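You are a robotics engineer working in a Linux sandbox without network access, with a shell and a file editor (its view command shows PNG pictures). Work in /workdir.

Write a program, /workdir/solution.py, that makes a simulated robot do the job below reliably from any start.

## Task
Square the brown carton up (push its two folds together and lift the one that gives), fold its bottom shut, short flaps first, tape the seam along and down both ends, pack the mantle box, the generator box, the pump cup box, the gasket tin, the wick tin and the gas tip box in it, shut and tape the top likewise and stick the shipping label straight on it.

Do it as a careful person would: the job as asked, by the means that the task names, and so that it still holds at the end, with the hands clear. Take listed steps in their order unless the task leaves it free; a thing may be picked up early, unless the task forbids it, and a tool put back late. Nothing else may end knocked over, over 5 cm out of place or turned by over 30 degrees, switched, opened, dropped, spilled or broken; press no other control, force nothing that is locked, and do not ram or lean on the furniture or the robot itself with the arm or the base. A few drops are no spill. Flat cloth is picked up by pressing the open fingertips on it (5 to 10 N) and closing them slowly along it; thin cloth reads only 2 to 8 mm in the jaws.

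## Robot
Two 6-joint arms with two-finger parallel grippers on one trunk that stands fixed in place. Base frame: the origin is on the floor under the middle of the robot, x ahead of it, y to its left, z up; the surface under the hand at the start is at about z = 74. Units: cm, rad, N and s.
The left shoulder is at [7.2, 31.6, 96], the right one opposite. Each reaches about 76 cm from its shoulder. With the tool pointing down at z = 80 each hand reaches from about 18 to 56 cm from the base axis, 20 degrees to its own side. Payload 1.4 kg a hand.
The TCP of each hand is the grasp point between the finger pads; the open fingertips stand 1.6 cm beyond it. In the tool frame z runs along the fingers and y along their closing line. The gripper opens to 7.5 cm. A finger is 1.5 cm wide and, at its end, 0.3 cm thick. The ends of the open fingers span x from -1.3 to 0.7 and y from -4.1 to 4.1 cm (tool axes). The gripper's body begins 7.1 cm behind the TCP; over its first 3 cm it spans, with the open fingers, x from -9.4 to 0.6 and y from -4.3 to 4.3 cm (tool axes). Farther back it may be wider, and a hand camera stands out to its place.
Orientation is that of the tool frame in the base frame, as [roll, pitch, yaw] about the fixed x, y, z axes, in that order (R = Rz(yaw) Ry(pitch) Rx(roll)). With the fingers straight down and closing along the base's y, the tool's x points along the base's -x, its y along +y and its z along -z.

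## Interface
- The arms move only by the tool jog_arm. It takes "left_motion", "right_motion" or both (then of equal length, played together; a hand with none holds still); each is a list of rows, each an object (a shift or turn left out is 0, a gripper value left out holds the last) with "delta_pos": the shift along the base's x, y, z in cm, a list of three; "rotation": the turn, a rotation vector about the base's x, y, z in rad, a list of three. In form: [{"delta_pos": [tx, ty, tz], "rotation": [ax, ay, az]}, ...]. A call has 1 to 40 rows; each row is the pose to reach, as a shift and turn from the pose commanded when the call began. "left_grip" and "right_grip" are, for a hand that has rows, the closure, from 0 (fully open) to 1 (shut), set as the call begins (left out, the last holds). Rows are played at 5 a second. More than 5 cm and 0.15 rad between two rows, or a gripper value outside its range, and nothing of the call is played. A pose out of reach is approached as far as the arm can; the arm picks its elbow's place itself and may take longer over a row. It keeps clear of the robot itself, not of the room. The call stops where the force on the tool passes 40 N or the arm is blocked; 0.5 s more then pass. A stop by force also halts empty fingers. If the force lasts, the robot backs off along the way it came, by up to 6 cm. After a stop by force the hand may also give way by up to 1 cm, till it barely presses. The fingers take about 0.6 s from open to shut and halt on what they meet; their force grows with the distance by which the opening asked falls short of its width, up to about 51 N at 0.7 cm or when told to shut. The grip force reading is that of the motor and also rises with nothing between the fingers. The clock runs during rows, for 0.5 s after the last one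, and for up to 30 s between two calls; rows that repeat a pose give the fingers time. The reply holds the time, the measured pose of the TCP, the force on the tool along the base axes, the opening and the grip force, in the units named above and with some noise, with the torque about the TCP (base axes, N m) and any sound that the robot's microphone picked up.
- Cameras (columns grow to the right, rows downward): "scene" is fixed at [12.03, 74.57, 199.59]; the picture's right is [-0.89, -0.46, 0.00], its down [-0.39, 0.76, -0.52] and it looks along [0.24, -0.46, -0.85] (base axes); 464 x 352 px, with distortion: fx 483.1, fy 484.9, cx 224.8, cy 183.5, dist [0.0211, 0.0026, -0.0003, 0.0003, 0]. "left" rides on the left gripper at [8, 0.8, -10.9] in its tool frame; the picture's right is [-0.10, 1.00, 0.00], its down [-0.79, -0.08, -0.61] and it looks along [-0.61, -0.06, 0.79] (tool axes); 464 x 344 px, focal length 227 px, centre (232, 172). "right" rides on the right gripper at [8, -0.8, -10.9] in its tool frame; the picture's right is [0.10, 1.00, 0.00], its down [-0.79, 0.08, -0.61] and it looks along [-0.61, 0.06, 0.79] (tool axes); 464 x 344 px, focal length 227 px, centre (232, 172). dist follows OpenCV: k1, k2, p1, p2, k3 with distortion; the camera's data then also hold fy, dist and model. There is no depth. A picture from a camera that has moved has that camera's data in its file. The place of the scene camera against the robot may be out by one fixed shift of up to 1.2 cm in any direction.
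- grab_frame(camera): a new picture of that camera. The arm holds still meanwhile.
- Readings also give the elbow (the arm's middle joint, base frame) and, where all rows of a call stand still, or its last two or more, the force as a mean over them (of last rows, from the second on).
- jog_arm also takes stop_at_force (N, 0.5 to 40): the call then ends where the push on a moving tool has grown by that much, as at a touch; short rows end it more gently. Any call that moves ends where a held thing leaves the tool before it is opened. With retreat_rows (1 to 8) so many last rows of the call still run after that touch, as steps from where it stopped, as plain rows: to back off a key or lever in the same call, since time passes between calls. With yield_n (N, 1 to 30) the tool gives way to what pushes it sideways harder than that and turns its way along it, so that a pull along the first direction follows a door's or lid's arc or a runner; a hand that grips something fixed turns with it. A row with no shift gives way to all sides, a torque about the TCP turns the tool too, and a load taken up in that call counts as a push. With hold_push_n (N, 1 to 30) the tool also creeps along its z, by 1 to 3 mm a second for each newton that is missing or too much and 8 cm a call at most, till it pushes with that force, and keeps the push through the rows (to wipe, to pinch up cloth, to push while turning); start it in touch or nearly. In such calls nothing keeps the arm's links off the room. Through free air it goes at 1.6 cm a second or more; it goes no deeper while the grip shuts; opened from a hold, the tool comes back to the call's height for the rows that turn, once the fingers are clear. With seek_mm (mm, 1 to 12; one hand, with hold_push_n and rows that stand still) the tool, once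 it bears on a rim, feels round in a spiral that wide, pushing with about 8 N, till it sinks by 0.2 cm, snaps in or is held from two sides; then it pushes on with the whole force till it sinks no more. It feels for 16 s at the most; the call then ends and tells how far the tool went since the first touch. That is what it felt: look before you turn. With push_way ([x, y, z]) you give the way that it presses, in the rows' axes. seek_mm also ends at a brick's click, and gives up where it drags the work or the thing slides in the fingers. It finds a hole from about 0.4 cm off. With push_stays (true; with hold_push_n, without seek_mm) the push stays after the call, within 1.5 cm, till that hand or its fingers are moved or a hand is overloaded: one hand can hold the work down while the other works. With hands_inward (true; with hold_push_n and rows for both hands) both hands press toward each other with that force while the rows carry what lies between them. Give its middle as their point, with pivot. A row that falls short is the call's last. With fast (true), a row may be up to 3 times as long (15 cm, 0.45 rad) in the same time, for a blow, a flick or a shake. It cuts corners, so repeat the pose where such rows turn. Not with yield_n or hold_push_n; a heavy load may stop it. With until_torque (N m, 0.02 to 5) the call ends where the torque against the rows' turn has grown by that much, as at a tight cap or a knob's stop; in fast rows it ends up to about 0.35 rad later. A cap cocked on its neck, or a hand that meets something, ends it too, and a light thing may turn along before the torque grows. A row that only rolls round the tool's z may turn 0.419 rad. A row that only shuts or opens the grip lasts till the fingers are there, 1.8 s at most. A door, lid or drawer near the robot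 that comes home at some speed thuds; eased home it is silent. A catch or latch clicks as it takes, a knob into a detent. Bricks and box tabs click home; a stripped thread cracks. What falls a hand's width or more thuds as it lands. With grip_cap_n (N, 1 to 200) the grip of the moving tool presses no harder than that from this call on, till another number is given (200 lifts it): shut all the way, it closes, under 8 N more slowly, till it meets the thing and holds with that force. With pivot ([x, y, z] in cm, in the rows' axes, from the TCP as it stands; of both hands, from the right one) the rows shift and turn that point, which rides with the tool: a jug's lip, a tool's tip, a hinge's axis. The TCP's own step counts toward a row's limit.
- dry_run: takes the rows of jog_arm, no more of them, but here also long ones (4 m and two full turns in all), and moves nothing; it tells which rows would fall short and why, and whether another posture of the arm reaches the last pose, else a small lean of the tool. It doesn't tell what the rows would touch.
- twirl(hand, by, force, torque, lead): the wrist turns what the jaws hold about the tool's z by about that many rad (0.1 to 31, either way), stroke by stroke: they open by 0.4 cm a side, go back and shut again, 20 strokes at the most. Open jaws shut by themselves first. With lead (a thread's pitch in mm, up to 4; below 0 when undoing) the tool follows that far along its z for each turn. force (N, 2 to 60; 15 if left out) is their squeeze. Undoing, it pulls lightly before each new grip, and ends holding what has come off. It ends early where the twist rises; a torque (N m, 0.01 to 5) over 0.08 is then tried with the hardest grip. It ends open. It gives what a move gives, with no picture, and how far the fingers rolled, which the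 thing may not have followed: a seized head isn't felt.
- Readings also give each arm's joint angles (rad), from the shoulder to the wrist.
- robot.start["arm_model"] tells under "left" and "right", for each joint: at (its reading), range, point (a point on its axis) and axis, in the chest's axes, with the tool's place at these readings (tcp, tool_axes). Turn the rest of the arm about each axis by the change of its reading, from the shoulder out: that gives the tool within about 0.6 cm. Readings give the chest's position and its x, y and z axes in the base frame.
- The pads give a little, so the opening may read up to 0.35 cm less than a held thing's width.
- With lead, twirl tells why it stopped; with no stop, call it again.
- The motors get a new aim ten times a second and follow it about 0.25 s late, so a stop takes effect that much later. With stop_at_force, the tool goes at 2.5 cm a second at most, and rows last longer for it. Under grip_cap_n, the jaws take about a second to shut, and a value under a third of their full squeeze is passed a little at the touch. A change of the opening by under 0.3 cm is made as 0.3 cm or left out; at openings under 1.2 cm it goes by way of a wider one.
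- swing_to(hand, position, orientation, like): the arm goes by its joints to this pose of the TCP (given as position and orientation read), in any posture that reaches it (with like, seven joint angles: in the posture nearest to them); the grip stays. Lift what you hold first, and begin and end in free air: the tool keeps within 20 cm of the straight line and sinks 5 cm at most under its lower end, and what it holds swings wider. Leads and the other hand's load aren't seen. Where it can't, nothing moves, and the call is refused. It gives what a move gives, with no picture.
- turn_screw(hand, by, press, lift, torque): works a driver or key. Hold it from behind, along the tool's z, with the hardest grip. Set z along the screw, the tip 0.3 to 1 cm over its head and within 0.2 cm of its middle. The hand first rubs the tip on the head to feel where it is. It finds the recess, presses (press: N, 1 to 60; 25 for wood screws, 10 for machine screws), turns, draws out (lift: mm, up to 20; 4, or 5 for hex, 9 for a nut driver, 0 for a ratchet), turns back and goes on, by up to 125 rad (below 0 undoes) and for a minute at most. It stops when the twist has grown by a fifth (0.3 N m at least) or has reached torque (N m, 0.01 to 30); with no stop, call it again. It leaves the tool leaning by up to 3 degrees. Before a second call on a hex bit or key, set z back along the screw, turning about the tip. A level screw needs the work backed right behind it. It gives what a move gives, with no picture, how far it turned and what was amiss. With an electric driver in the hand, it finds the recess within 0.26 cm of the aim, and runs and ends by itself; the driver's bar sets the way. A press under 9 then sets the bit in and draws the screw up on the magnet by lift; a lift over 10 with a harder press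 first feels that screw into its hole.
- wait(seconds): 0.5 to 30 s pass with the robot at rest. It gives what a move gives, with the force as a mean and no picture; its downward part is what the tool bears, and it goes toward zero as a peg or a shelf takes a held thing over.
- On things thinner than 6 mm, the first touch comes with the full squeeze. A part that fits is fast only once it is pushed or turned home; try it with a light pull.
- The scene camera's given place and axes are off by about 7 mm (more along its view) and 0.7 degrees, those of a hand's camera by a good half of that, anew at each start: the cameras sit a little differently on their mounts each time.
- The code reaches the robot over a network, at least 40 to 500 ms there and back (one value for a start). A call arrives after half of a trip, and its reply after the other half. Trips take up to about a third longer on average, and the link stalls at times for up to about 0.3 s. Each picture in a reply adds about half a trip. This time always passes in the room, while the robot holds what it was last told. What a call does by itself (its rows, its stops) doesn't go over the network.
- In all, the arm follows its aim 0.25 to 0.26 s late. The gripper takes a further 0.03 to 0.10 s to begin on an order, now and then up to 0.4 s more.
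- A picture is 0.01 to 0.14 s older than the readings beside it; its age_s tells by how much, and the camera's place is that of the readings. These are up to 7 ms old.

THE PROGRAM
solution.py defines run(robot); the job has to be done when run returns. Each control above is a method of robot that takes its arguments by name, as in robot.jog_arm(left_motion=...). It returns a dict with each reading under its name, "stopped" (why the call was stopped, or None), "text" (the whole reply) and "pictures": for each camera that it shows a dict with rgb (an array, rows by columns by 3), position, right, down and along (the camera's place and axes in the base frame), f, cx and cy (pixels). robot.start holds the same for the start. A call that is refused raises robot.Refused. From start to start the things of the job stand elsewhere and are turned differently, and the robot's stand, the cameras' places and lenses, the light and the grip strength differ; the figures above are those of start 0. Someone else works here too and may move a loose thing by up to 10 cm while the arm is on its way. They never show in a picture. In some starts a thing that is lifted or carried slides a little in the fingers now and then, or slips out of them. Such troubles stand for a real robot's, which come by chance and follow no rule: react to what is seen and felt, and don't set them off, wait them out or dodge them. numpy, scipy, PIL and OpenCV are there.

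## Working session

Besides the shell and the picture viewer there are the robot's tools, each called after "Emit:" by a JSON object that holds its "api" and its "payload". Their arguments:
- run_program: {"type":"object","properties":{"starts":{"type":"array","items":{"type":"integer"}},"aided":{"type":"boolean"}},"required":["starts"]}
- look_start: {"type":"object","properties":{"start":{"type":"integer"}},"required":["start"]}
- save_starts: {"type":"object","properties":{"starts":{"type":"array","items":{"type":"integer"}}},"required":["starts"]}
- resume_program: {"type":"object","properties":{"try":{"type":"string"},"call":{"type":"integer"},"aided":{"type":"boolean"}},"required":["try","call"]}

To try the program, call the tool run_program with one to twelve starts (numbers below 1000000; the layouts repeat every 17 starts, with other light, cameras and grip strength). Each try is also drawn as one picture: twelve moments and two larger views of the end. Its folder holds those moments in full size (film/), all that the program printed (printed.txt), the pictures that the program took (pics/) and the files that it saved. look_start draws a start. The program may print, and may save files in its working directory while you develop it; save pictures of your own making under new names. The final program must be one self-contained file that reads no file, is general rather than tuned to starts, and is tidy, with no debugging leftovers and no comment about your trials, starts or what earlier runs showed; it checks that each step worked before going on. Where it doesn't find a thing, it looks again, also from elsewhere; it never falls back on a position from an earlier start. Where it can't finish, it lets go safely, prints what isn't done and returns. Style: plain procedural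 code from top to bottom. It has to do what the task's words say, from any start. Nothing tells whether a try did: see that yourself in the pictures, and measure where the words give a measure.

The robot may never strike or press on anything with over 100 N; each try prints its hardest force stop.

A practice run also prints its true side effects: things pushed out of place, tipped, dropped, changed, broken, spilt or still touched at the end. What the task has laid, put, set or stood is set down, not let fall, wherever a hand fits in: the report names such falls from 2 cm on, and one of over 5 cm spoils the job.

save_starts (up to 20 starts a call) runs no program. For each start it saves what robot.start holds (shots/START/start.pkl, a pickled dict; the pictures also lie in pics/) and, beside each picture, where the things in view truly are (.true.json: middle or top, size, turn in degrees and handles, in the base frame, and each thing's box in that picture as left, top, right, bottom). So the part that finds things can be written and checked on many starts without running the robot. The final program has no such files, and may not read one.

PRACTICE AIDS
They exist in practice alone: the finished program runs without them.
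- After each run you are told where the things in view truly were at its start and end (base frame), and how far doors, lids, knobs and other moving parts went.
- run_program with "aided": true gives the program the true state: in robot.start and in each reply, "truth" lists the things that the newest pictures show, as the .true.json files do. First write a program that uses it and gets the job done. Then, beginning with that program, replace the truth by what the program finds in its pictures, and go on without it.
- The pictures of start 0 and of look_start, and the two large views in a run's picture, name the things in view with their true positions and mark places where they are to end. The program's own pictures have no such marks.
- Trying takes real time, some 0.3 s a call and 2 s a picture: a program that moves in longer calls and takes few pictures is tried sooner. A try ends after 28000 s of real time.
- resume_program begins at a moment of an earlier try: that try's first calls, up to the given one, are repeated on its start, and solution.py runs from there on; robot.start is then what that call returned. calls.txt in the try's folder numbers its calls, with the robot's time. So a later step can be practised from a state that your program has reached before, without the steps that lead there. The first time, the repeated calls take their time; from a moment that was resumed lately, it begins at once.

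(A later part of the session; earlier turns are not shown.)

View /tmp/v165.png

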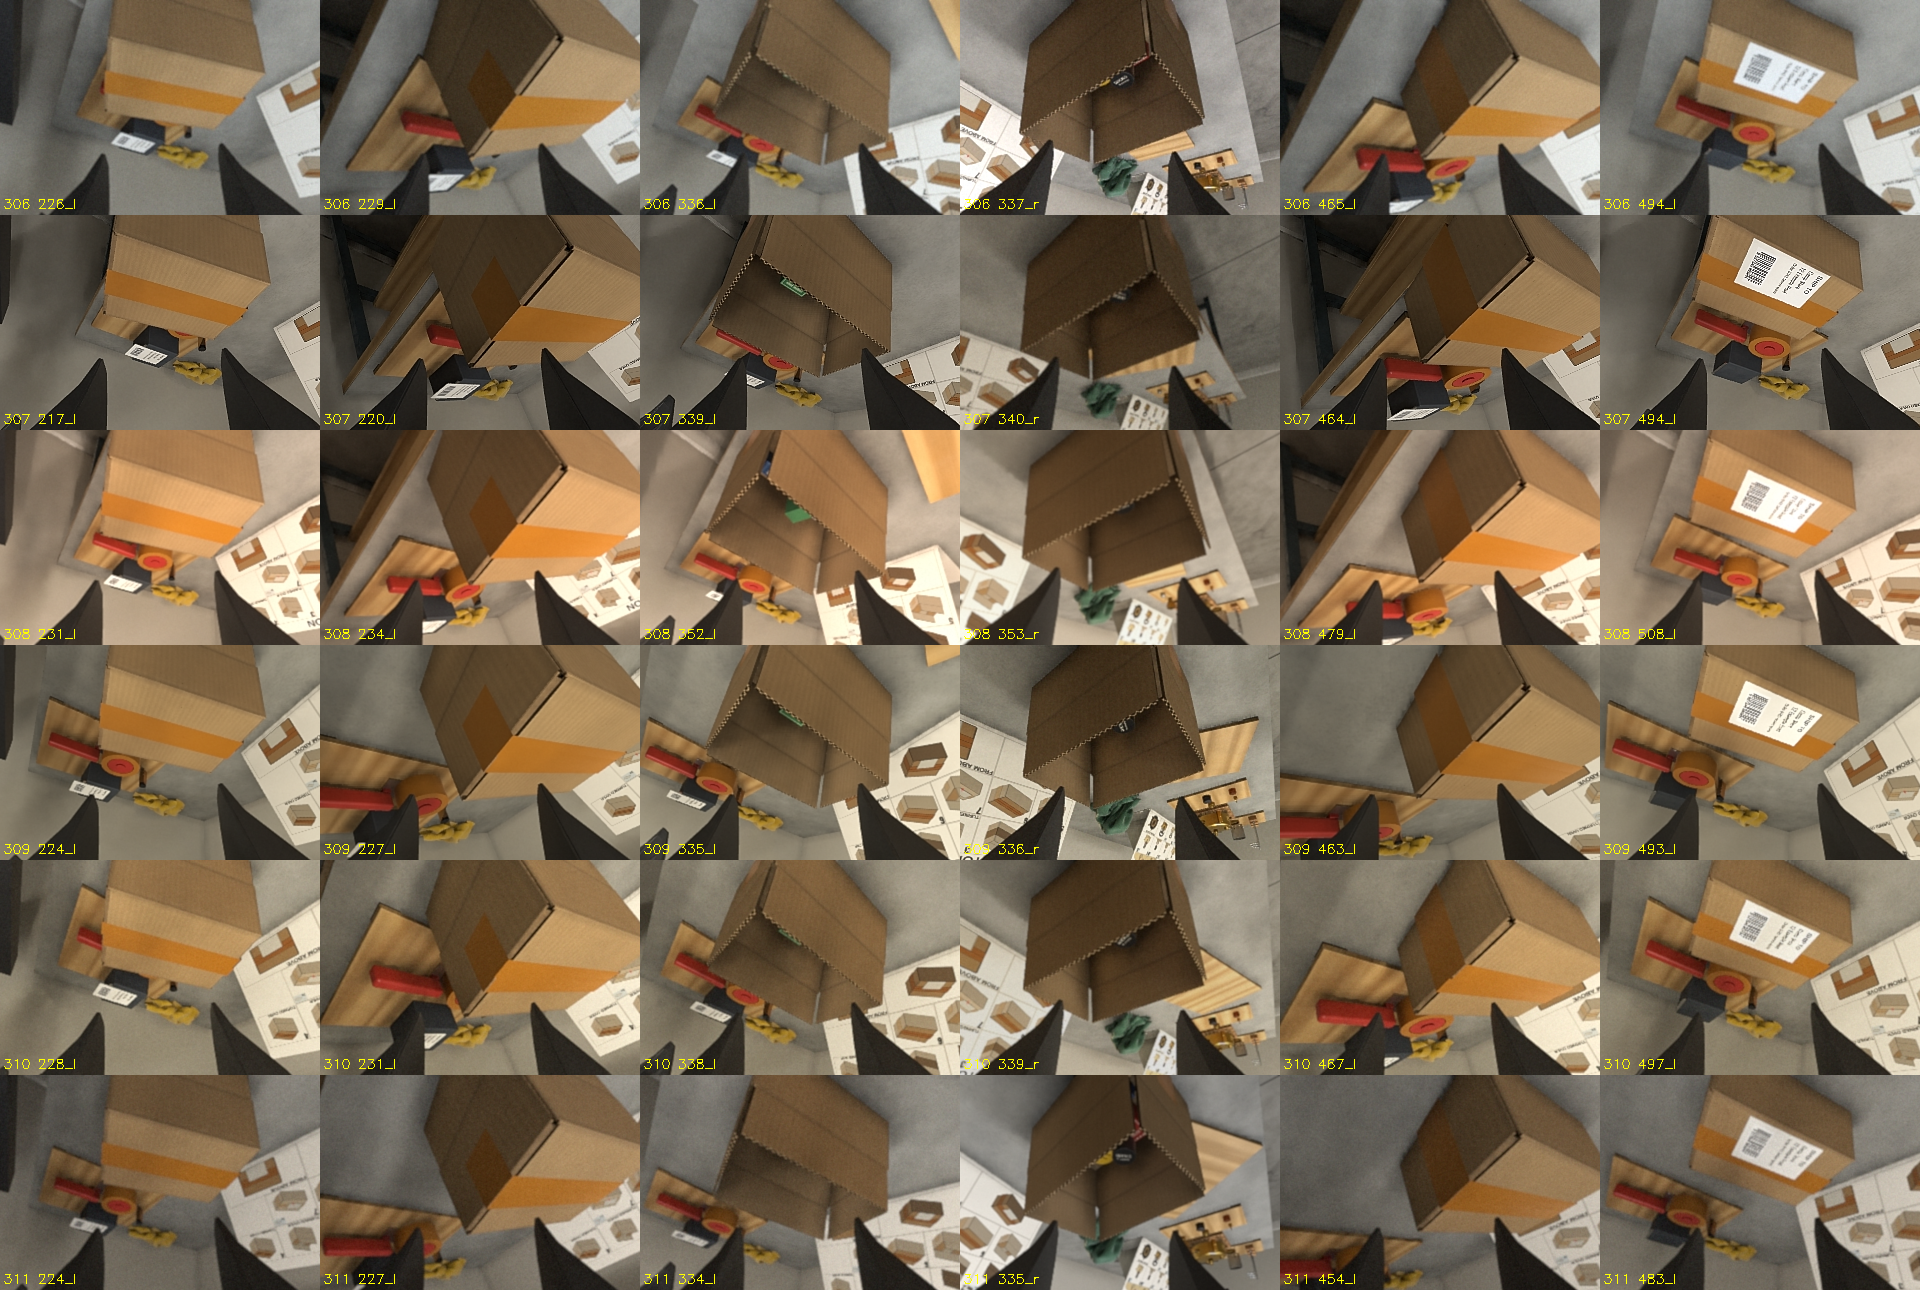

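```bash
cd /workdir && ls runs/165_start307 runs/165_start307/film && cat runs/165_start307/printed.txt && ls p && wc -l p/*
```

```text
runs/165_start307:
calls.txt
film
film.png
pics
printed.txt
solution.py

runs/165_start307/film:
00_0s.png
01_34s.png
02_102s.png
03_156s.png
04_228s.png
05_318s.png
06_401s.png
07_565s.png
08_793s.png
09_976s.png
10_1155s.png
11_1287s.png
The carton is packed, taped and labelled.
p1_geometry.py
p2_motion.py
p3_views.py
p4_fit.py
p5_things.py
p6_job.py
p7_fold.py
p8_tape.py
p8b_fetch.py
p9_pack.py
pa_label.py
pz_run.py
   197 p/p1_geometry.py
   204 p/p2_motion.py
   166 p/p3_views.py
   178 p/p4_fit.py
    87 p/p5_things.py
   271 p/p6_job.py
   229 p/p7_fold.py
   282 p/p8_tape.py
   162 p/p8b_fetch.py
   276 p/p9_pack.py
    74 p/pa_label.py
    46 p/pz_run.py
  2172 total
```

View /workdir/runs/165_start307/film.png

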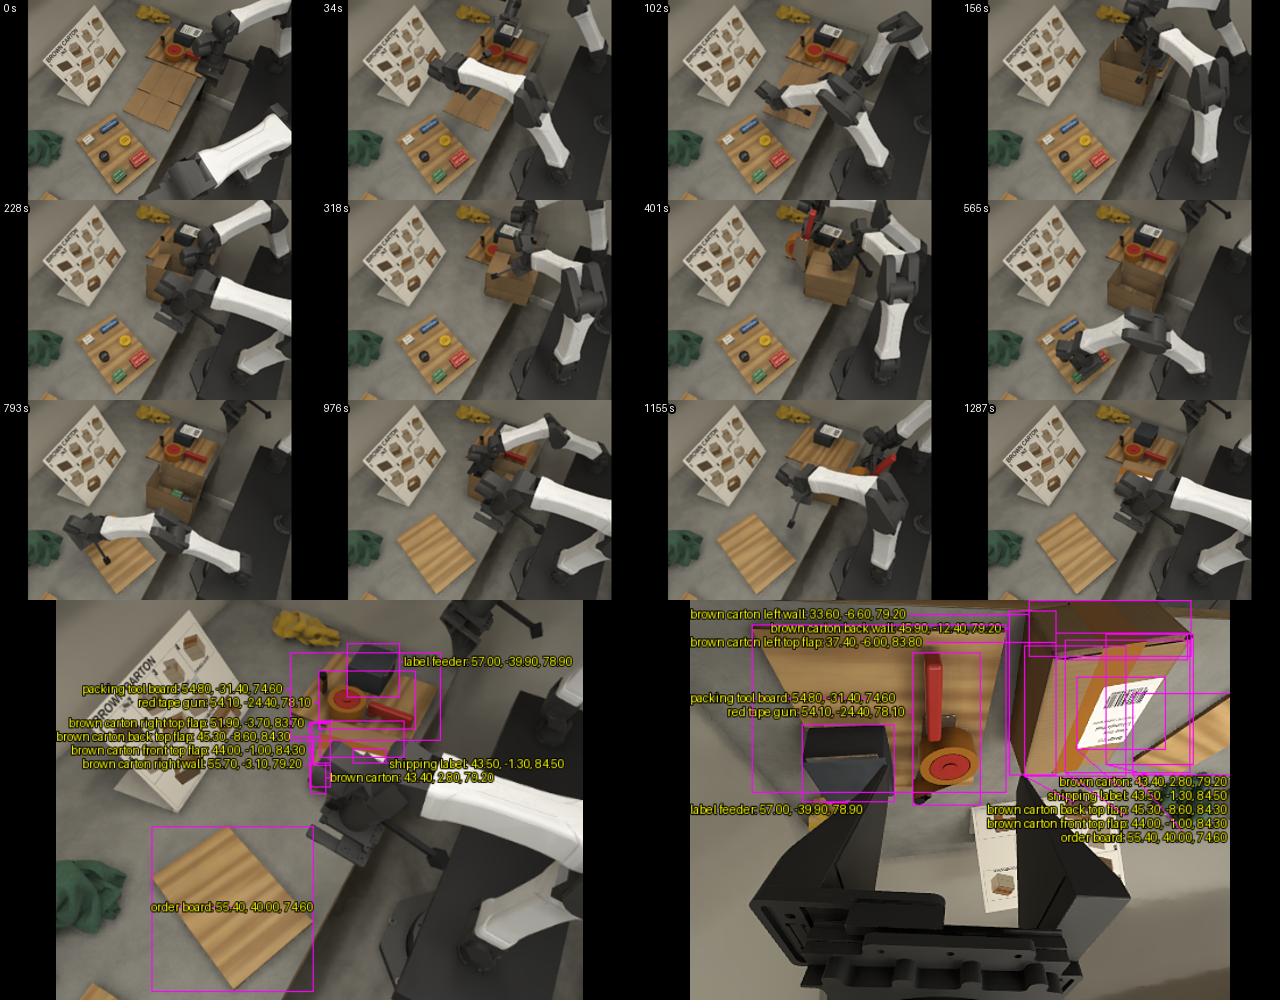

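```bash
cd /workdir && cat p/p2_motion.py && grep -n "^def \|^class \|^[A-Z_]* = " p/p1_geometry.py p/p3_views.py && cat p/pz_run.py && tail -3 runs/165_start307/calls.txt | cut -c1-200
```

```text
# ---------------------------------------------------------------- moving

OPEN = 7.5
MOST_LAG = 7.0                    # farther behind its command than this, an arm soon counts as blocked
TIP = vec(-0.3, 0, 1.55)          # end of the shut fingers, in the tool's axes
link = {}                         # the robot and its newest reply
heard = []                        # sounds that the robot has reported
command, aim = {}, {}             # per hand: the pose last commanded, and the true waypoint that it was to bring about
lag, bias = {}, {}                # per hand: joint angles added to commands against friction and what else is missed
load = {hand: (0, ZERO, ZERO) for hand in SIDE}              # weight held, its centre, and the point that does the pushing
borne = {hand: 0.0 for hand in SIDE}                         # as much of that weight as the hand has taken up


def readings(hand):
    return np.delete(link['reply'][hand + '_joint angles'], 2)


def width(hand):
    return link['reply'][hand + '_gripper_width']


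def grips(hand):
    return width(hand) > 0.12 and link['reply'][hand + '_gripper_force'] > 5


def torques(hand, q, R, force):
    """What the joints give to exert a force and bear the load."""
    _, centre, tip = load[hand]
    weight = borne[hand] * Z
    return jacobian(hand, q) @ np.r_[force + weight, (cross(R @ centre, weight) + cross(R @ tip, force)) / 100]


def strain(hand):
    """Joint torques as the motors' lag behind their command shows them."""
    behind = inverse(hand, *command[hand]) - readings(hand)
    return STIFFNESS * (behind - np.clip(behind, -0.7 * FRICTION, 0.7 * FRICTION))


def pose(hand):
    """Where the hand truly is."""
    q = readings(hand)
    return forward(hand, q + joint_error[hand] + give(own_weight(hand, q) - strain(hand)))[:2]


def restart(hand):
    """Take the hand's present pose as its command, as the robot does after a stop."""
    command[hand] = forward(hand, readings(hand))[:2]
    aim[hand] = pose(hand) + (ZERO,)
    lag[hand], bias[hand], borne[hand] = np.zeros(6), np.zeros(6), 0.0


def blend(a, b, part):
    """The pose or waypoint that lies a part of the way from a to b."""
    return (a[0] + part * (b[0] - a[0]), rotation(part * between(a[1], b[1])) @ a[1],
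            *[f + part * (g - f) for f, g in zip(a[2:], b[2:])])


def divide(start, goals, shift, angle):
    """Steps from start through the goals (each a pose or waypoint per hand), none longer than given."""
    steps = []
    for goal in goals:
        count = math.ceil(max(1e-6, *[max(np.linalg.norm(b[0] - a[0]) / shift, np.linalg.norm(between(a[1], b[1])) / angle,
                                          *[np.linalg.norm(g - f) / 1.8 for f, g in zip(a[2:], b[2:])])
                                      for a, b in ((start[hand], goal[hand]) for hand in goal)]))
        steps += [{hand: blend(start[hand], goal[hand], k / count) for hand in goal} for k in range(1, count + 1)]
        start = goal
    return steps


def command_for(hand, waypoint):
    """The pose to command next so that the soft arm truly comes to the waypoint."""
    p, R, force = waypoint
    q = inverse(hand, p, R)
    lag[hand] = np.clip(lag[hand] + 4 * (q - inverse(hand, *aim[hand][:2])), -FRICTION, FRICTION)
    borne[hand] += np.clip(load[hand][0] - borne[hand], -0.7, 0.7)
    aim[hand] = waypoint
    given = torques(hand, q, R, force)
    given *= MOST_LAG / max(MOST_LAG, 100 * np.linalg.norm(jacobian(hand, q)[:, :3].T @ (given / STIFFNESS)))
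    q = q - joint_error[hand] - give(own_weight(hand, q) - given) + given / STIFFNESS + lag[hand] + bias[hand]
    return forward(hand, np.clip(q, LOW + 0.005, HIGH - 0.005))[:2]


def realign(hand):
    """Make the robot's command the one on record again."""
    p, R = command[hand]
    angles = [math.atan2(R[2, 1], R[2, 2]), -math.asin(R[2, 0]), math.atan2(R[1, 0], R[0, 0])]
    try:
        link['reply'] = link['robot'].swing_to(hand=hand, position=(p - base_error[hand]).tolist(), orientation=angles,
                                               like=list(link['reply'][hand + '_joint angles']))
    except link['robot'].Refused:
        restart(hand)
    if link['reply']['stopped']:
        restart(hand)


def play(poses, jaws, options):
    """Have the robot go through the poses. Tells whether it got to their end, or nearly."""
    hands, missed = list(poses[0]), 0
    while poses and missed < 2.5:
        poses = divide(command, poses, 4.8, 0.145)
        call = dict(options, **{hand + '_grip': float(1 - opening / OPEN) for hand, opening in jaws.items()})
        for hand in hands:
            p, R = command[hand]
            call[hand + '_motion'] = [{'delta_pos': (one[hand][0] - p).tolist(), 'rotation': between(R, one[hand][1]).tolist()}
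                                      for one in poses[:40]]
        reply = link['reply'] = link['robot'].jog_arm(**call)
        heard.extend(re.findall(r'\w+', reply['text'].partition('heard:')[2].partition('\n')[0]))
        if reply['stopped']:
            for hand in SIDE:
                restart(hand)
            return False
        shorts = re.findall(r'(\w+) hand out of reach.*?row (\d+): .*?short by ([\d.]+) cm', reply['text'])
        played = min([len(poses), 40] + [int(row) for _, row, _ in shorts])
        command.update(poses[played - 1])
        poses = poses[played:]
        for hand, _, distance in shorts:
            if hand in jaws and float(distance) == 0:          # jaws that open under strain leave the hand where it stands
                command[hand] = forward(hand, readings(hand))[:2]
                missed += 0.1
            else:
                missed += 0.2 + float(distance)
    for hand in hands if missed > 0.15 else ():
        if missed >= 2.5:
            restart(hand)
        realign(hand)
    return missed < 2.5


def move(paths, step=2.6, angle=0.08, jaws=None, hold=0, **options):
    """Take one hand or both through as many waypoints each. Tells whether they got through without a stop."""
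    goals = [{hand: (*w, ZERO)[:3] for hand, w in zip(paths, ways)} for ways in zip(*paths.values())]
    steps = divide(aim, goals, step, angle)
    if min(margin(hand, *w) for one in steps for hand, w in one.items()) < -0.15:
        raise Trouble('a pose is out of reach')
    poses = [{hand: command_for(hand, w) for hand, w in one.items()} for one in steps + steps[-1:] * hold]
    return play(poses, jaws or {}, options)


def go(hand, *waypoints, jaws=None, **options):
    return move({hand: waypoints}, jaws=None if jaws is None else {hand: jaws}, **options)


def grip(hand, opening, hold=3, **options):
    return go(hand, aim[hand], jaws=opening, hold=hold, **options)


def settle(hand, tolerance=0.12):
    """In free air, correct what the hand has fallen short of its aim."""
    for _ in range(2):
        p, R = pose(hand)
        if np.linalg.norm(p - aim[hand][0]) < tolerance:
            return
        miss = inverse(hand, *aim[hand][:2]) - inverse(hand, p, R)
        push = np.where(np.abs(miss) > 0.002, np.sign(miss) * FRICTION, lag[hand])
        bias[hand] = bias[hand] + np.where(push * lag[hand] > 0, miss, 0)
        lag[hand] = push
        go(hand, aim[hand], hold=1)


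def tipped(p, R, force=ZERO):
    """The waypoint that puts the fingertips, or the middle between them, at p."""
    return p - R @ TIP, R, force


def leaning(hand, p, R, force=ZERO):
    """The same, with the axes leant as far as reaching there takes."""
    return tipped(p, lean(hand, p - R @ TIP, R), force)


def over(hand, p, R, height):
    """A reachable pose that lies so far back from p."""
    p = p - height * unit(R[:, 2] - Z) - 0.3 * max(0, height - 4) * outward(hand, p) * (np.linalg.norm(level(p - shoulder(hand))) > 42)
    return p, lean(hand, p, R, 0.07)


def both(*stages, **options):
    """Move both hands; each stage is a function that gives a hand's waypoint."""
    return move({hand: [stage(hand) for stage in stages] for hand in SIDE}, **options)


def by_joints(hand, *poses, count=6):
    """Waypoints from the first of the poses through the others, evenly spaced in the joints."""
    angles = [inverse(hand, *one[:2]) for one in poses]
    return [forward(hand, a + (b - a) * k / count)[:2] for a, b in zip(angles, angles[1:]) for k in range(1, count + 1)]


def parked(hand):
    return vec(32, 28 * SIDE[hand], 103), tool(vec(0.35, -0.2 * SIDE[hand], -1), -X)


def swing(goals, **options):
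    """Move hands quickly by their joints; goals holds as many poses for each."""
    return move({hand: by_joints(hand, aim[hand], *poses) for hand, poses in goals.items()}, step=3.5, angle=0.12, **options)


def withdraw(hand):
    """Let go, rise and park."""
    p, R, _ = aim[hand]
    high = level(p) + max(p[2], 102) * Z
    go(hand, (p, R), jaws=min(OPEN, width(hand) + 2), hold=3)
    go(hand, (high, lean(hand, high, R)))
    swing({hand: [parked(hand)]}, jaws={hand: OPEN})
p/p1_geometry.py:14:ZERO = np.zeros(3)
p/p1_geometry.py:15:SIDE = {'left': 1.0, 'right': -1.0}
p/p1_geometry.py:16:TABLE = 74.0
p/p1_geometry.py:17:BOARD = 75.2                      # top of the two boards
p/p1_geometry.py:22:class Trouble(Exception):
p/p1_geometry.py:26:class Slipped(Trouble):
p/p1_geometry.py:32:def vec(*values):
p/p1_geometry.py:36:def unit(v):
p/p1_geometry.py:40:def level(v):
p/p1_geometry.py:44:def sin(degrees):
p/p1_geometry.py:48:def cos(degrees):
p/p1_geometry.py:52:def cross(a, b):
p/p1_geometry.py:56:def rotation(vector):
p/p1_geometry.py:60:def turn(axis, degrees):
p/p1_geometry.py:64:def between(A, B):
p/p1_geometry.py:69:def tool(z, x):
p/p1_geometry.py:76:def tilted(toward, degrees):
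p/p1_geometry.py:81:def direction(degrees):
p/p1_geometry.py:85:def heading(v):
p/p1_geometry.py:89:def wrapped(angle, period=360):
p/p1_geometry.py:95:LOW = vec(-2.58, -1.536, 0.27, -1.536, 0.035, -2.06)
p/p1_geometry.py:96:HIGH = vec(3.02, 2.06, 3.054, 1.536, 3.107, 2.06)
p/p1_geometry.py:98:FLANGE = np.array([-Z, Y, X]).T
p/p1_geometry.py:99:STIFFNESS = vec(80, 80, 80, 10, 10, 10)                      # of the motors, N m / rad
p/p1_geometry.py:100:FRICTION = vec(4.5, 13, 9, 5, 5, 7) / 1000                   # lag that it causes, rad
p/p1_geometry.py:101:FLEX = np.radians([0.06, 0.06, 0.05, 0.25, 0.75, 0.65])      # give behind the encoders, rad / N m
p/p1_geometry.py:102:PLAY = np.radians([0, 0.06, 0.02, 0.16, 0.15, 0.06])
p/p1_geometry.py:103:LINK_WEIGHTS = vec(14.4, 9.6, 4.6, 3.9, 7.4)
p/p1_geometry.py:104:HAND_CORNERS = np.array([[x, side * y, z] for side in (1, -1)
p/p1_geometry.py:112:def shoulder(hand):
p/p1_geometry.py:116:def outward(hand, p):
p/p1_geometry.py:120:def forward(hand, q):
p/p1_geometry.py:134:def inverse(hand, p, R):
p/p1_geometry.py:150:def jacobian(hand, q):
p/p1_geometry.py:156:def own_weight(hand, q):
p/p1_geometry.py:164:def give(torques):
p/p1_geometry.py:168:def stand_room(hand, q):
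p/p1_geometry.py:178:def margin(hand, p, R, *_):
p/p1_geometry.py:187:def lean(hand, p, R, wanted=0.09):
p/p3_views.py:6:MOUNT = {hand: (vec(8.0, 0.8 * s, -10.93), tool(vec(-0.6093, -0.0598 * s, 0.7907), vec(-0.0977 * s, 0.9952, 0)))
p/p3_views.py:8:FINGER_ENDS = np.array([[0.6, -3.9, 1.5], [0.6, 3.86, 1.5]])          # of the open jaws, in the tool's axes
p/p3_views.py:9:MARK = vec(46.5, 24, 75)
p/p3_views.py:10:OWN_HAND = np.array([[168, 128], [186, 148], [182, 235], [275, 235], [275, 148], [292, 125], [320, 150], [400, 205],
p/p3_views.py:16:def make_view(hand, picture, jaws_open=True):
p/p3_views.py:31:def mounted(hand):
p/p3_views.py:36:def camera_pose(view):
p/p3_views.py:42:def project(camera, points):
p/p3_views.py:48:def sample(image, pixels):
p/p3_views.py:53:def features(view):
p/p3_views.py:62:def epipolar(cameras, pairs):
p/p3_views.py:70:def match(views):
p/p3_views.py:85:def finger_ends(views):
p/p3_views.py:98:def improve(misses, x, prior, spread, scale, trust):
p/p3_views.py:106:def look(hand):
p/p3_views.py:111:def viewpoint(hand, target, offset):
p/p3_views.py:122:def watch(target, hands=SIDE, offset=vec(-16, 19, 26)):
p/p3_views.py:134:def adopt(errors):
p/p3_views.py:143:def calibrate(views):


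# ---------------------------------------------------------------- the job

JOB = [('finding the things', [survey]),
       ('squaring the carton', [lay_out, hook_flap, square_up, stand_up, true_up]),
       ('folding the bottom shut', [fold_flaps]),
       ('taping the bottom', [tape_seam]),
       ('turning the carton over', [turn_over]),
       ('packing', [pack]),
       ('folding the top shut', [fold_flaps]),
       ('taping the top', [tape_seam]),
       ('sticking the label on', [take_label, stick_label, check_label]),
       ('putting the tape gun back', [check_gun])]


def let_go(hand):
    """Set down what the hand still holds, and take it clear."""
    p, R, _ = aim[hand]
    if hand == 'right' and holds_gun():
        go(hand, (p + 6 * Z, lean(hand, p + 6 * Z, R)))
        put_gun()
    elif grips(hand):
        low = level(p) + min(p[2], BOARD + 2.5) * Z
        go(hand, (low, lean(hand, low, R)), step=0.5, stop_at_force=6)
    withdraw(hand)


def run(robot):
    link.update(robot=robot, reply=robot.start)
    for hand in SIDE:
        restart(hand)
    for done, (_, steps) in enumerate(JOB):
        try:
            for step in steps:
                step()
        except (Trouble, robot.Refused) as trouble:
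            print('Stopped: %s. Not done: %s.' % (trouble, ', '.join(name for name, _ in JOB[done:])))
            break
    else:
        print('The carton is packed, taped and labelled.')
    for hand in SIDE:
        try:
            let_go(hand)
        except (Trouble, robot.Refused) as trouble:
            print('The %s hand could not be taken clear: %s.' % (hand, trouble))
445 1282.6 s jog_arm
446 1283.6 s jog_arm
447 1286.8 s jog_arm
```

```bash
cd /workdir && cat p/p9_pack.py
```

```text
# ---------------------------------------------------------------- turning the carton over and packing it

# Per item: where the hand lets go in the carton (along, to the left, height, pitch) and how far beyond the item's middle it grips.
# The ends stay low, because the short flaps swing down into the carton when they are creased.
SLOTS = {'mantle box': (-0.4, 2.4, 78.1, 0, 1.7), 'generator box': (-0.4, -3, 78.1, 0, 2.4), 'pump cup box': (-0.5, -2.9, 80, 0, 0.5),
         'gasket tin': (4.7, 3.2, 77.8, 24, 0), 'wick tin': (-0.5, 2.6, 80.6, 0, 0), 'gas tip box': (4.1, -3.3, 77.8, 24, 0)}
FRAGILE = {'mantle box'}


def packing_place():
    """Where the left hand can stand upright inside the carton."""
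    y = free_place(rectangle(25, 17), vec(42, 4, 0), 2)[1]
    return free_place(rectangle(25, 17), vec(max(42 + 0.5 * (y - 4), known['table edge'] + 6.5), y, 0), 2)


def clamp(p, angle, spin, gap=0, force=0):
    """Level fingers on both long walls, with p between them. They spin about their length as the carton tips."""
    def waypoint(hand):
        toe = np.interp(spin, (0, 80), (0.05 if hand == 'left' else 0.3, 0.24))
        R, out = tool(toe * X - SIDE[hand] * Y - 0.165 * Z, turn(Y, 70 + spin) @ X), direction(angle + 90 * SIDE[hand])
        return tipped(p + (7.95 + gap) * out, R, -force * out)
    return waypoint


def bring_on_end(way):
    """Clamp the carton at the first of the places (point, heading, spin), lead it through them and leave it standing on its end."""
    end = vec(52.8, end_place()[1], 91.6)
    both(clamp(*way[0], 2), step=2)
    both(clamp(*way[0]), clamp(*way[0], 0, 5), step=0.6, hold=2)
    both(*[clamp(*place, 0, 5) for place in way[1:] + [(end, 0, 90)]], step=0.7, angle=0.05, hold=2)
    both(clamp(end, 0, 90), clamp(end, 0, 90, 3), clamp(end + vec(-4.8, 0, 7.4), 0, 70, 7), step=1)
    known['on end'] = end_place()


def end_place():
    return vec(50.6, free_place(rectangle(20, 17), vec(47, 0, 0))[1], 0)


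def tip_over():
    """Clamp the long walls near their near end, lift that end and lead it on till the carton stands on its far end."""
    middle, ahead, _ = frame(known['carton'], 88.8)
    start, angle = middle - 6.5 * ahead, known['carton'][2]
    swing({hand: [clamp(start + vec(3, 0, 8.2), angle, 0, 5)(hand)] for hand in SIDE}, jaws=dict.fromkeys(SIDE, 0), grip_cap_n=200)
    way = ((start[0], 88.8, 0, 0), (start[0] + 1.5, 93, 20, 0.2), (38.5, 97.7, 55, 0.7), (43, 97, 80, 1), (48, 95.2, 88, 1))
    bring_on_end([(vec(x, start[1] + part * (end_place()[1] - start[1]), z), (1 - part) * angle, spin) for x, z, spin, part in way])


def shift_on_end():
    middle, ahead, _ = frame(known['on end'], 91.6)
    start = middle + 2.2 * ahead, known['on end'][2], 90
    swing({hand: [clamp(start[0] + vec(-2, 0, 7.4), start[1], 70, 7)(hand)] for hand in SIDE}, jaws=dict.fromkeys(SIDE, 0))
    bring_on_end([start])


def see_on_end():
    """Whether the carton is seen to stand on its end."""
    corners, faces = open_carton(UPRIGHT)(np.zeros(8))
    model = placed(((corners - 79.2 * Z) @ turn(Y, -90).T + 85.3 * Z, faces + [[4, 5, 6, 7]]))
    views = []
    for offset in (vec(-22, 22, 22), vec(-24, 14, 28)):
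        views += watch(frame(known['on end'], 88)[0] - 4 * X, SIDE, offset)
        place, score = best_fit(model, [known['on end'] + x * X for x in (-3, 0, 3)], [2, 1.5, 5], views, 'tan', 20)
        if score > 0.16:
            known['on end'] = place
            return True
    return False


def take_top_flap():
    """Grip the left top flap of the carton that stands on its end. Tells whether that worked."""
    if (np.abs(known['on end'] - end_place()) > (2.5, 4, 10)).any():
        shift_on_end()
        return False
    middle, ahead, left = frame(known['on end'], 85.4)
    p, R = middle - 10.4 * ahead + 7.7 * left, tool(tilted(ahead, 82), -Z)
    before, above = (p - 4.8 * ahead + 0.7 * Z, R), (p - 5.5 * ahead + 9 * Z + left, turn(left, 18) @ R)
    swing({'left': [above], 'right': [parked('right')]}, jaws={'left': 4.2})
    go('left', before, (p, R), step=1, hold=2)
    grip('left', 0, hold=5)
    if width('left') > 0.12:
        return True
    go('left', before, above, jaws=4.2, step=1)
    return False


def set_upright():
    """Let the carton swing under the hand that holds its top flap, and set it down. Tells whether it has left its end."""
    def held(p, pitch):
        return p, tool(tilted(X, pitch), -X - Z)

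    known['carton'], known['rim'] = np.r_[packing_place(), np.zeros(5)], UPRIGHT
    (p, R, _), end = aim['left'], frame(known['carton'], 89.7)[0] + 7.7 * Y
    if go('left', (p + 3 * Z, R), held(vec(39, (p[1] + end[1]) / 2, 92), 55), held(vec(40.5, end[1] - 1, 94), 25),
          (end + 2.5 * Z, lean('left', *held(end + 2.5 * Z, 0), 0.04)), step=1, angle=0.05):
        go('left', (end - 0.4 * Z, lean('left', *held(end, -3), 0.04)), step=0.5, hold=2)
        grip('left', 3)
        go('left', held(end + 7 * Z, 15))
    else:                          # it has slipped, and fallen either onto its bottom or back onto its end
        p, R, _ = aim['left']
        known['on end'][:2] = known['carton'][:2] = (p + 5.5 * R[:, 2] - 7.7 * Y)[:2]
        known['on end'][0] += 4
        go('left', (p - 3 * R[:, 2] + 2 * Z, R), jaws=3)
        withdraw('left')
        if see_on_end():
            return False
    see_carton((2, 2, 5, 1, 4, 4, 4, 5))
    return True


def turn_over():
    for _ in range(3):
        tip_over()
        if see_on_end():
            break
        see_carton((3, 3, 8, 0.5, 0.1, 0.1, 0.1, 0.1))
    else:
        raise Trouble('the carton does not tip onto its end')
    if not any((attempt == 0 or see_on_end()) and take_top_flap() and set_upright() for attempt in range(7)):
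        raise Trouble('the carton cannot be set upright')


def carton_room(p, R):
    """How far the hand and its camera stay from the open carton."""
    middle, ahead, left = frame(known['carton'])
    points = p + ((HAND_CORNERS[:, None] + HAND_CORNERS) / 2) @ R.T
    return (np.abs((points - middle) @ np.array([ahead, left, Z]).T) - (HALF_LENGTH + CARD, HALF_WIDTH + CARD, UPRIGHT + FLAP)).max(2).min()


def grasp(name, room):
    """How to take an item with so much room from the carton, or half of it: the pose, and the width between the jaws."""
    _, length, breadth, _ = ORDER[name]
    wished, beyond = SLOTS[name][3:]
    turns = range(0, 360, 15 if 'tin' in name else 90 if length < 5.5 else 180)
    options = [(abs(pitch - wished) * (0.3 + length / 9) + 1.5 * abs(side) + 1.2 * abs(skew) + 9 * (quarter % 180 > 0) * (length > breadth),
                quarter, pitch, side, skew)
               for quarter in turns for pitch in range(-12, 49, 4) for side in range(-18, 19, 6) for skew in (0, -8, 8)]
    for least, (_, quarter, pitch, side, skew) in itertools.product((room, room / 2), sorted(options)):
        along, across = direction(known[name][2] + quarter + skew), breadth if quarter % 180 == 0 else length
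        R = turn(along, side) @ tool(tilted(along, pitch), -along)
        p = frame(known[name], BOARD + 1 + abs(sin(side)) * across / 3)[0] + beyond * along - 1.6 * R[2, 2] * Z + 0.3 * R[:, 0]
        if all(carton_room(q, R) > least and margin('left', q, R) > 0.07 for q in (p, p - 4 * R[:, 2])):
            return p, R, across
    return None


def see_item(name):
    """Look for an item all over the left half of the table."""
    views = []
    for target in (known[name], known['order board'], packing_place() + 16 * Y):
        views += watch(frame(target, BOARD)[0], ['left'], vec(-12, -3, 30))
        place, score = find_item(name, views, within(known[name], 14 + 16 * (len(views) - 1)) & ~inside(rectangle(25, 18), known['carton']))
        if score > least_score(name):
            known[name] = place
            return
    raise Trouble('the %s is not to be seen' % name)


def take_item(name):
    """Pick an item up; gives the pose that the hand took it at."""
    for room in (1.4, 1.4, 2.2, 3, 3, 1.4):
        plan = grasp(name, room)
        if not plan and not off_place(packing_place() - 4 * Y, (3, 2.5, 9)):
            raise Trouble('the %s is out of reach' % name)
        if not plan:
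            carry_to(packing_place() - 4 * Y)
            continue
        p, R, across = plan
        swing({'left': [over('left', p, R, 17), over('left', p, R, 11)], 'right': [parked('right')] * 2}, jaws={'left': OPEN}, hold=3)
        place, score = fit_item(name, [look('left')], known[name])
        if score < least_score(name):
            see_item(name)
            continue
        moved, known[name] = np.linalg.norm(place[:2] - known[name][:2]), place
        plan = grasp(name, room)
        if moved > 1.5 or not plan:
            continue
        p, R, across = plan
        swing({'left': [over('left', p, R, 10), over('left', p, R, 4)]}, jaws={'left': min(OPEN, across + 2.6)}, grip_cap_n=200)
        go('left', (p, R), step=0.8, hold=2)
        grip('left', 0, hold=8, grip_cap_n=14 if name in FRAGILE else 28)
        gripped = min(abs(width('left') - size) for size in ORDER[name][1:]) < 0.7
        if gripped and go('left', over('left', p, R, 4), over('left', p, R, 12), step=1.5):
            return p, R
        go('left', aim['left'], over('left', p, R, 11), jaws=OPEN, grip_cap_n=200, step=1)
    raise Trouble('the %s cannot be picked up' % name)


def dangles(name, p, R):
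    """Whether a long item, taken at a pose, is seen to have swung down about the grip."""
    colour, length, breadth, height = ORDER[name]
    if length < 6:
        return False
    corners, faces = placed(prism(rectangle(length, breadth), BOARD, BOARD + height))(known[name][:3])
    corners = (corners - p) @ R
    corners -= corners.mean(0) * Y
    view = dict(look('left'), camera=mounted('left'))

    def swung(x):
        return corners @ turn(Y, x[0]).T + x[1:], faces

    def overlap(x):
        outline = cv2.convexHull(project(view['camera'], swung(x)[0]).astype(np.int32))
        return (cv2.fillPoly(np.zeros_like(view['free']), [outline], 1) * (colour_map(view, colour) - 0.35)).sum()

    fits = [fit(swung, (angle, 0, 0, 0), [12, 0.3, 0.15, 0.35], [view], colour)[0] for angle in (0, -35, -70)]
    return abs(max(fits, key=overlap)[0]) > 30


def put_back(name, p, R):
    """Stand a dangling item's low end where it lay, and lay the item down about that end."""
    reach = ORDER[name][1] / 2 + SLOTS[name][4]
    along = -unit(level(R[:, 0]))
    arc = [p + reach * ((cos(angle) - 1) * along + sin(angle) * Z) for angle in range(60, -1, -15)]
    arc = [(point, lean('left', point, R, 0.07)) for point in [arc[0] + 5 * Z] + arc]
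    go('left', *by_joints('left', aim['left'], beside_carton(), over('left', p, R, 17), arc[0]), step=2.2, angle=0.1)
    go('left', *arc, step=0.6, hold=2)
    grip('left', OPEN, grip_cap_n=200)
    go('left', over('left', p, R, 11))


def in_carton(along, aside, height, pitch):
    """A pose of the left hand in or over the carton, pitched further where reaching there takes that.

    A pitched hand also leans sideways, which lets its fingers come nearer to the wall.
    """
    middle, ahead, left = frame(known['carton'])
    p = middle + along * ahead + aside * left + height * Z
    options = [(p, turn(ahead, 0.08 * pitch * aside) @ tool(tilted(ahead, angle), -ahead)) for angle in range(pitch, 45)]
    return max(options, key=lambda option: min(margin('left', *option), 0.06))


def beside_carton():
    return in_carton(-2, 17, 101, 0)


def stow(name, taken_at, R):
    """Lower the held item through the middle of the opening, where the hand fits, and let go of it in its slot.

    Tells whether it is in the carton. An item that hangs askew lands on its far edge and falls back, so it is let go farther on.
    """
    along, aside, height, pitch, _ = SLOTS[name]
    slant, entry = np.clip(math.degrees(math.asin(-R[2, 0])) - pitch, -10, 35), 0.2 + 0.163 * pitch
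    along, height = along + 0.05 * slant, height + 0.02 * abs(slant) * (height > 79)
    beyond = max(along, entry + 1.1) if pitch else along          # the far row comes down clear of the near one
    places = [(entry, aside / 2, z) for z in (100.5, 97, 94, 90, 87, 84)] + [(entry, aside, 83.3), ((entry + beyond) / 2, aside, 81.5)]
    for _ in range(3):
        way = [in_carton(*place, pitch) for place in places]
        if go('left', *by_joints('left', aim['left'], beside_carton()), way[0], step=2.2, angle=0.1, hold=1):
            if dangles(name, taken_at, R):
                put_back(name, taken_at, R)
                return False
            go('left', *way[1:], *[in_carton(end, aside, height, pitch) for end in (beyond, along)], step=0.8, angle=0.05, hold=2)
        p, (middle, ahead, left) = aim['left'][0], frame(known['carton'])
        over_opening = abs((p - middle) @ ahead) < 8 and abs((p - middle) @ left) < 5
        let_go = width('left') < 1.5 or over_opening and p[2] < height + 3
        if let_go:
            grip('left', min(OPEN, width('left') + 1), grip_cap_n=200)
        if over_opening:
            go('left', *[waypoint for waypoint in way[:0:-1] if waypoint[0][2] > p[2]], way[0], step=1.3, angle=0.07)
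        see_carton((1, 1, 3, 0.5, 3, 3, 3, 3), SIDE if let_go else ['right'])
        if let_go:
            return over_opening
        swing({'right': [parked('right')]})
    raise Trouble('the %s does not go into the carton' % name)


def pack():
    for name in ORDER:
        if off_place(packing_place(), (4, 6.5, 15)):
            carry_to(packing_place())
        if not any(stow(name, *take_item(name)) for _ in range(4)):
            raise Trouble('the %s keeps slipping from the fingers' % name)
```

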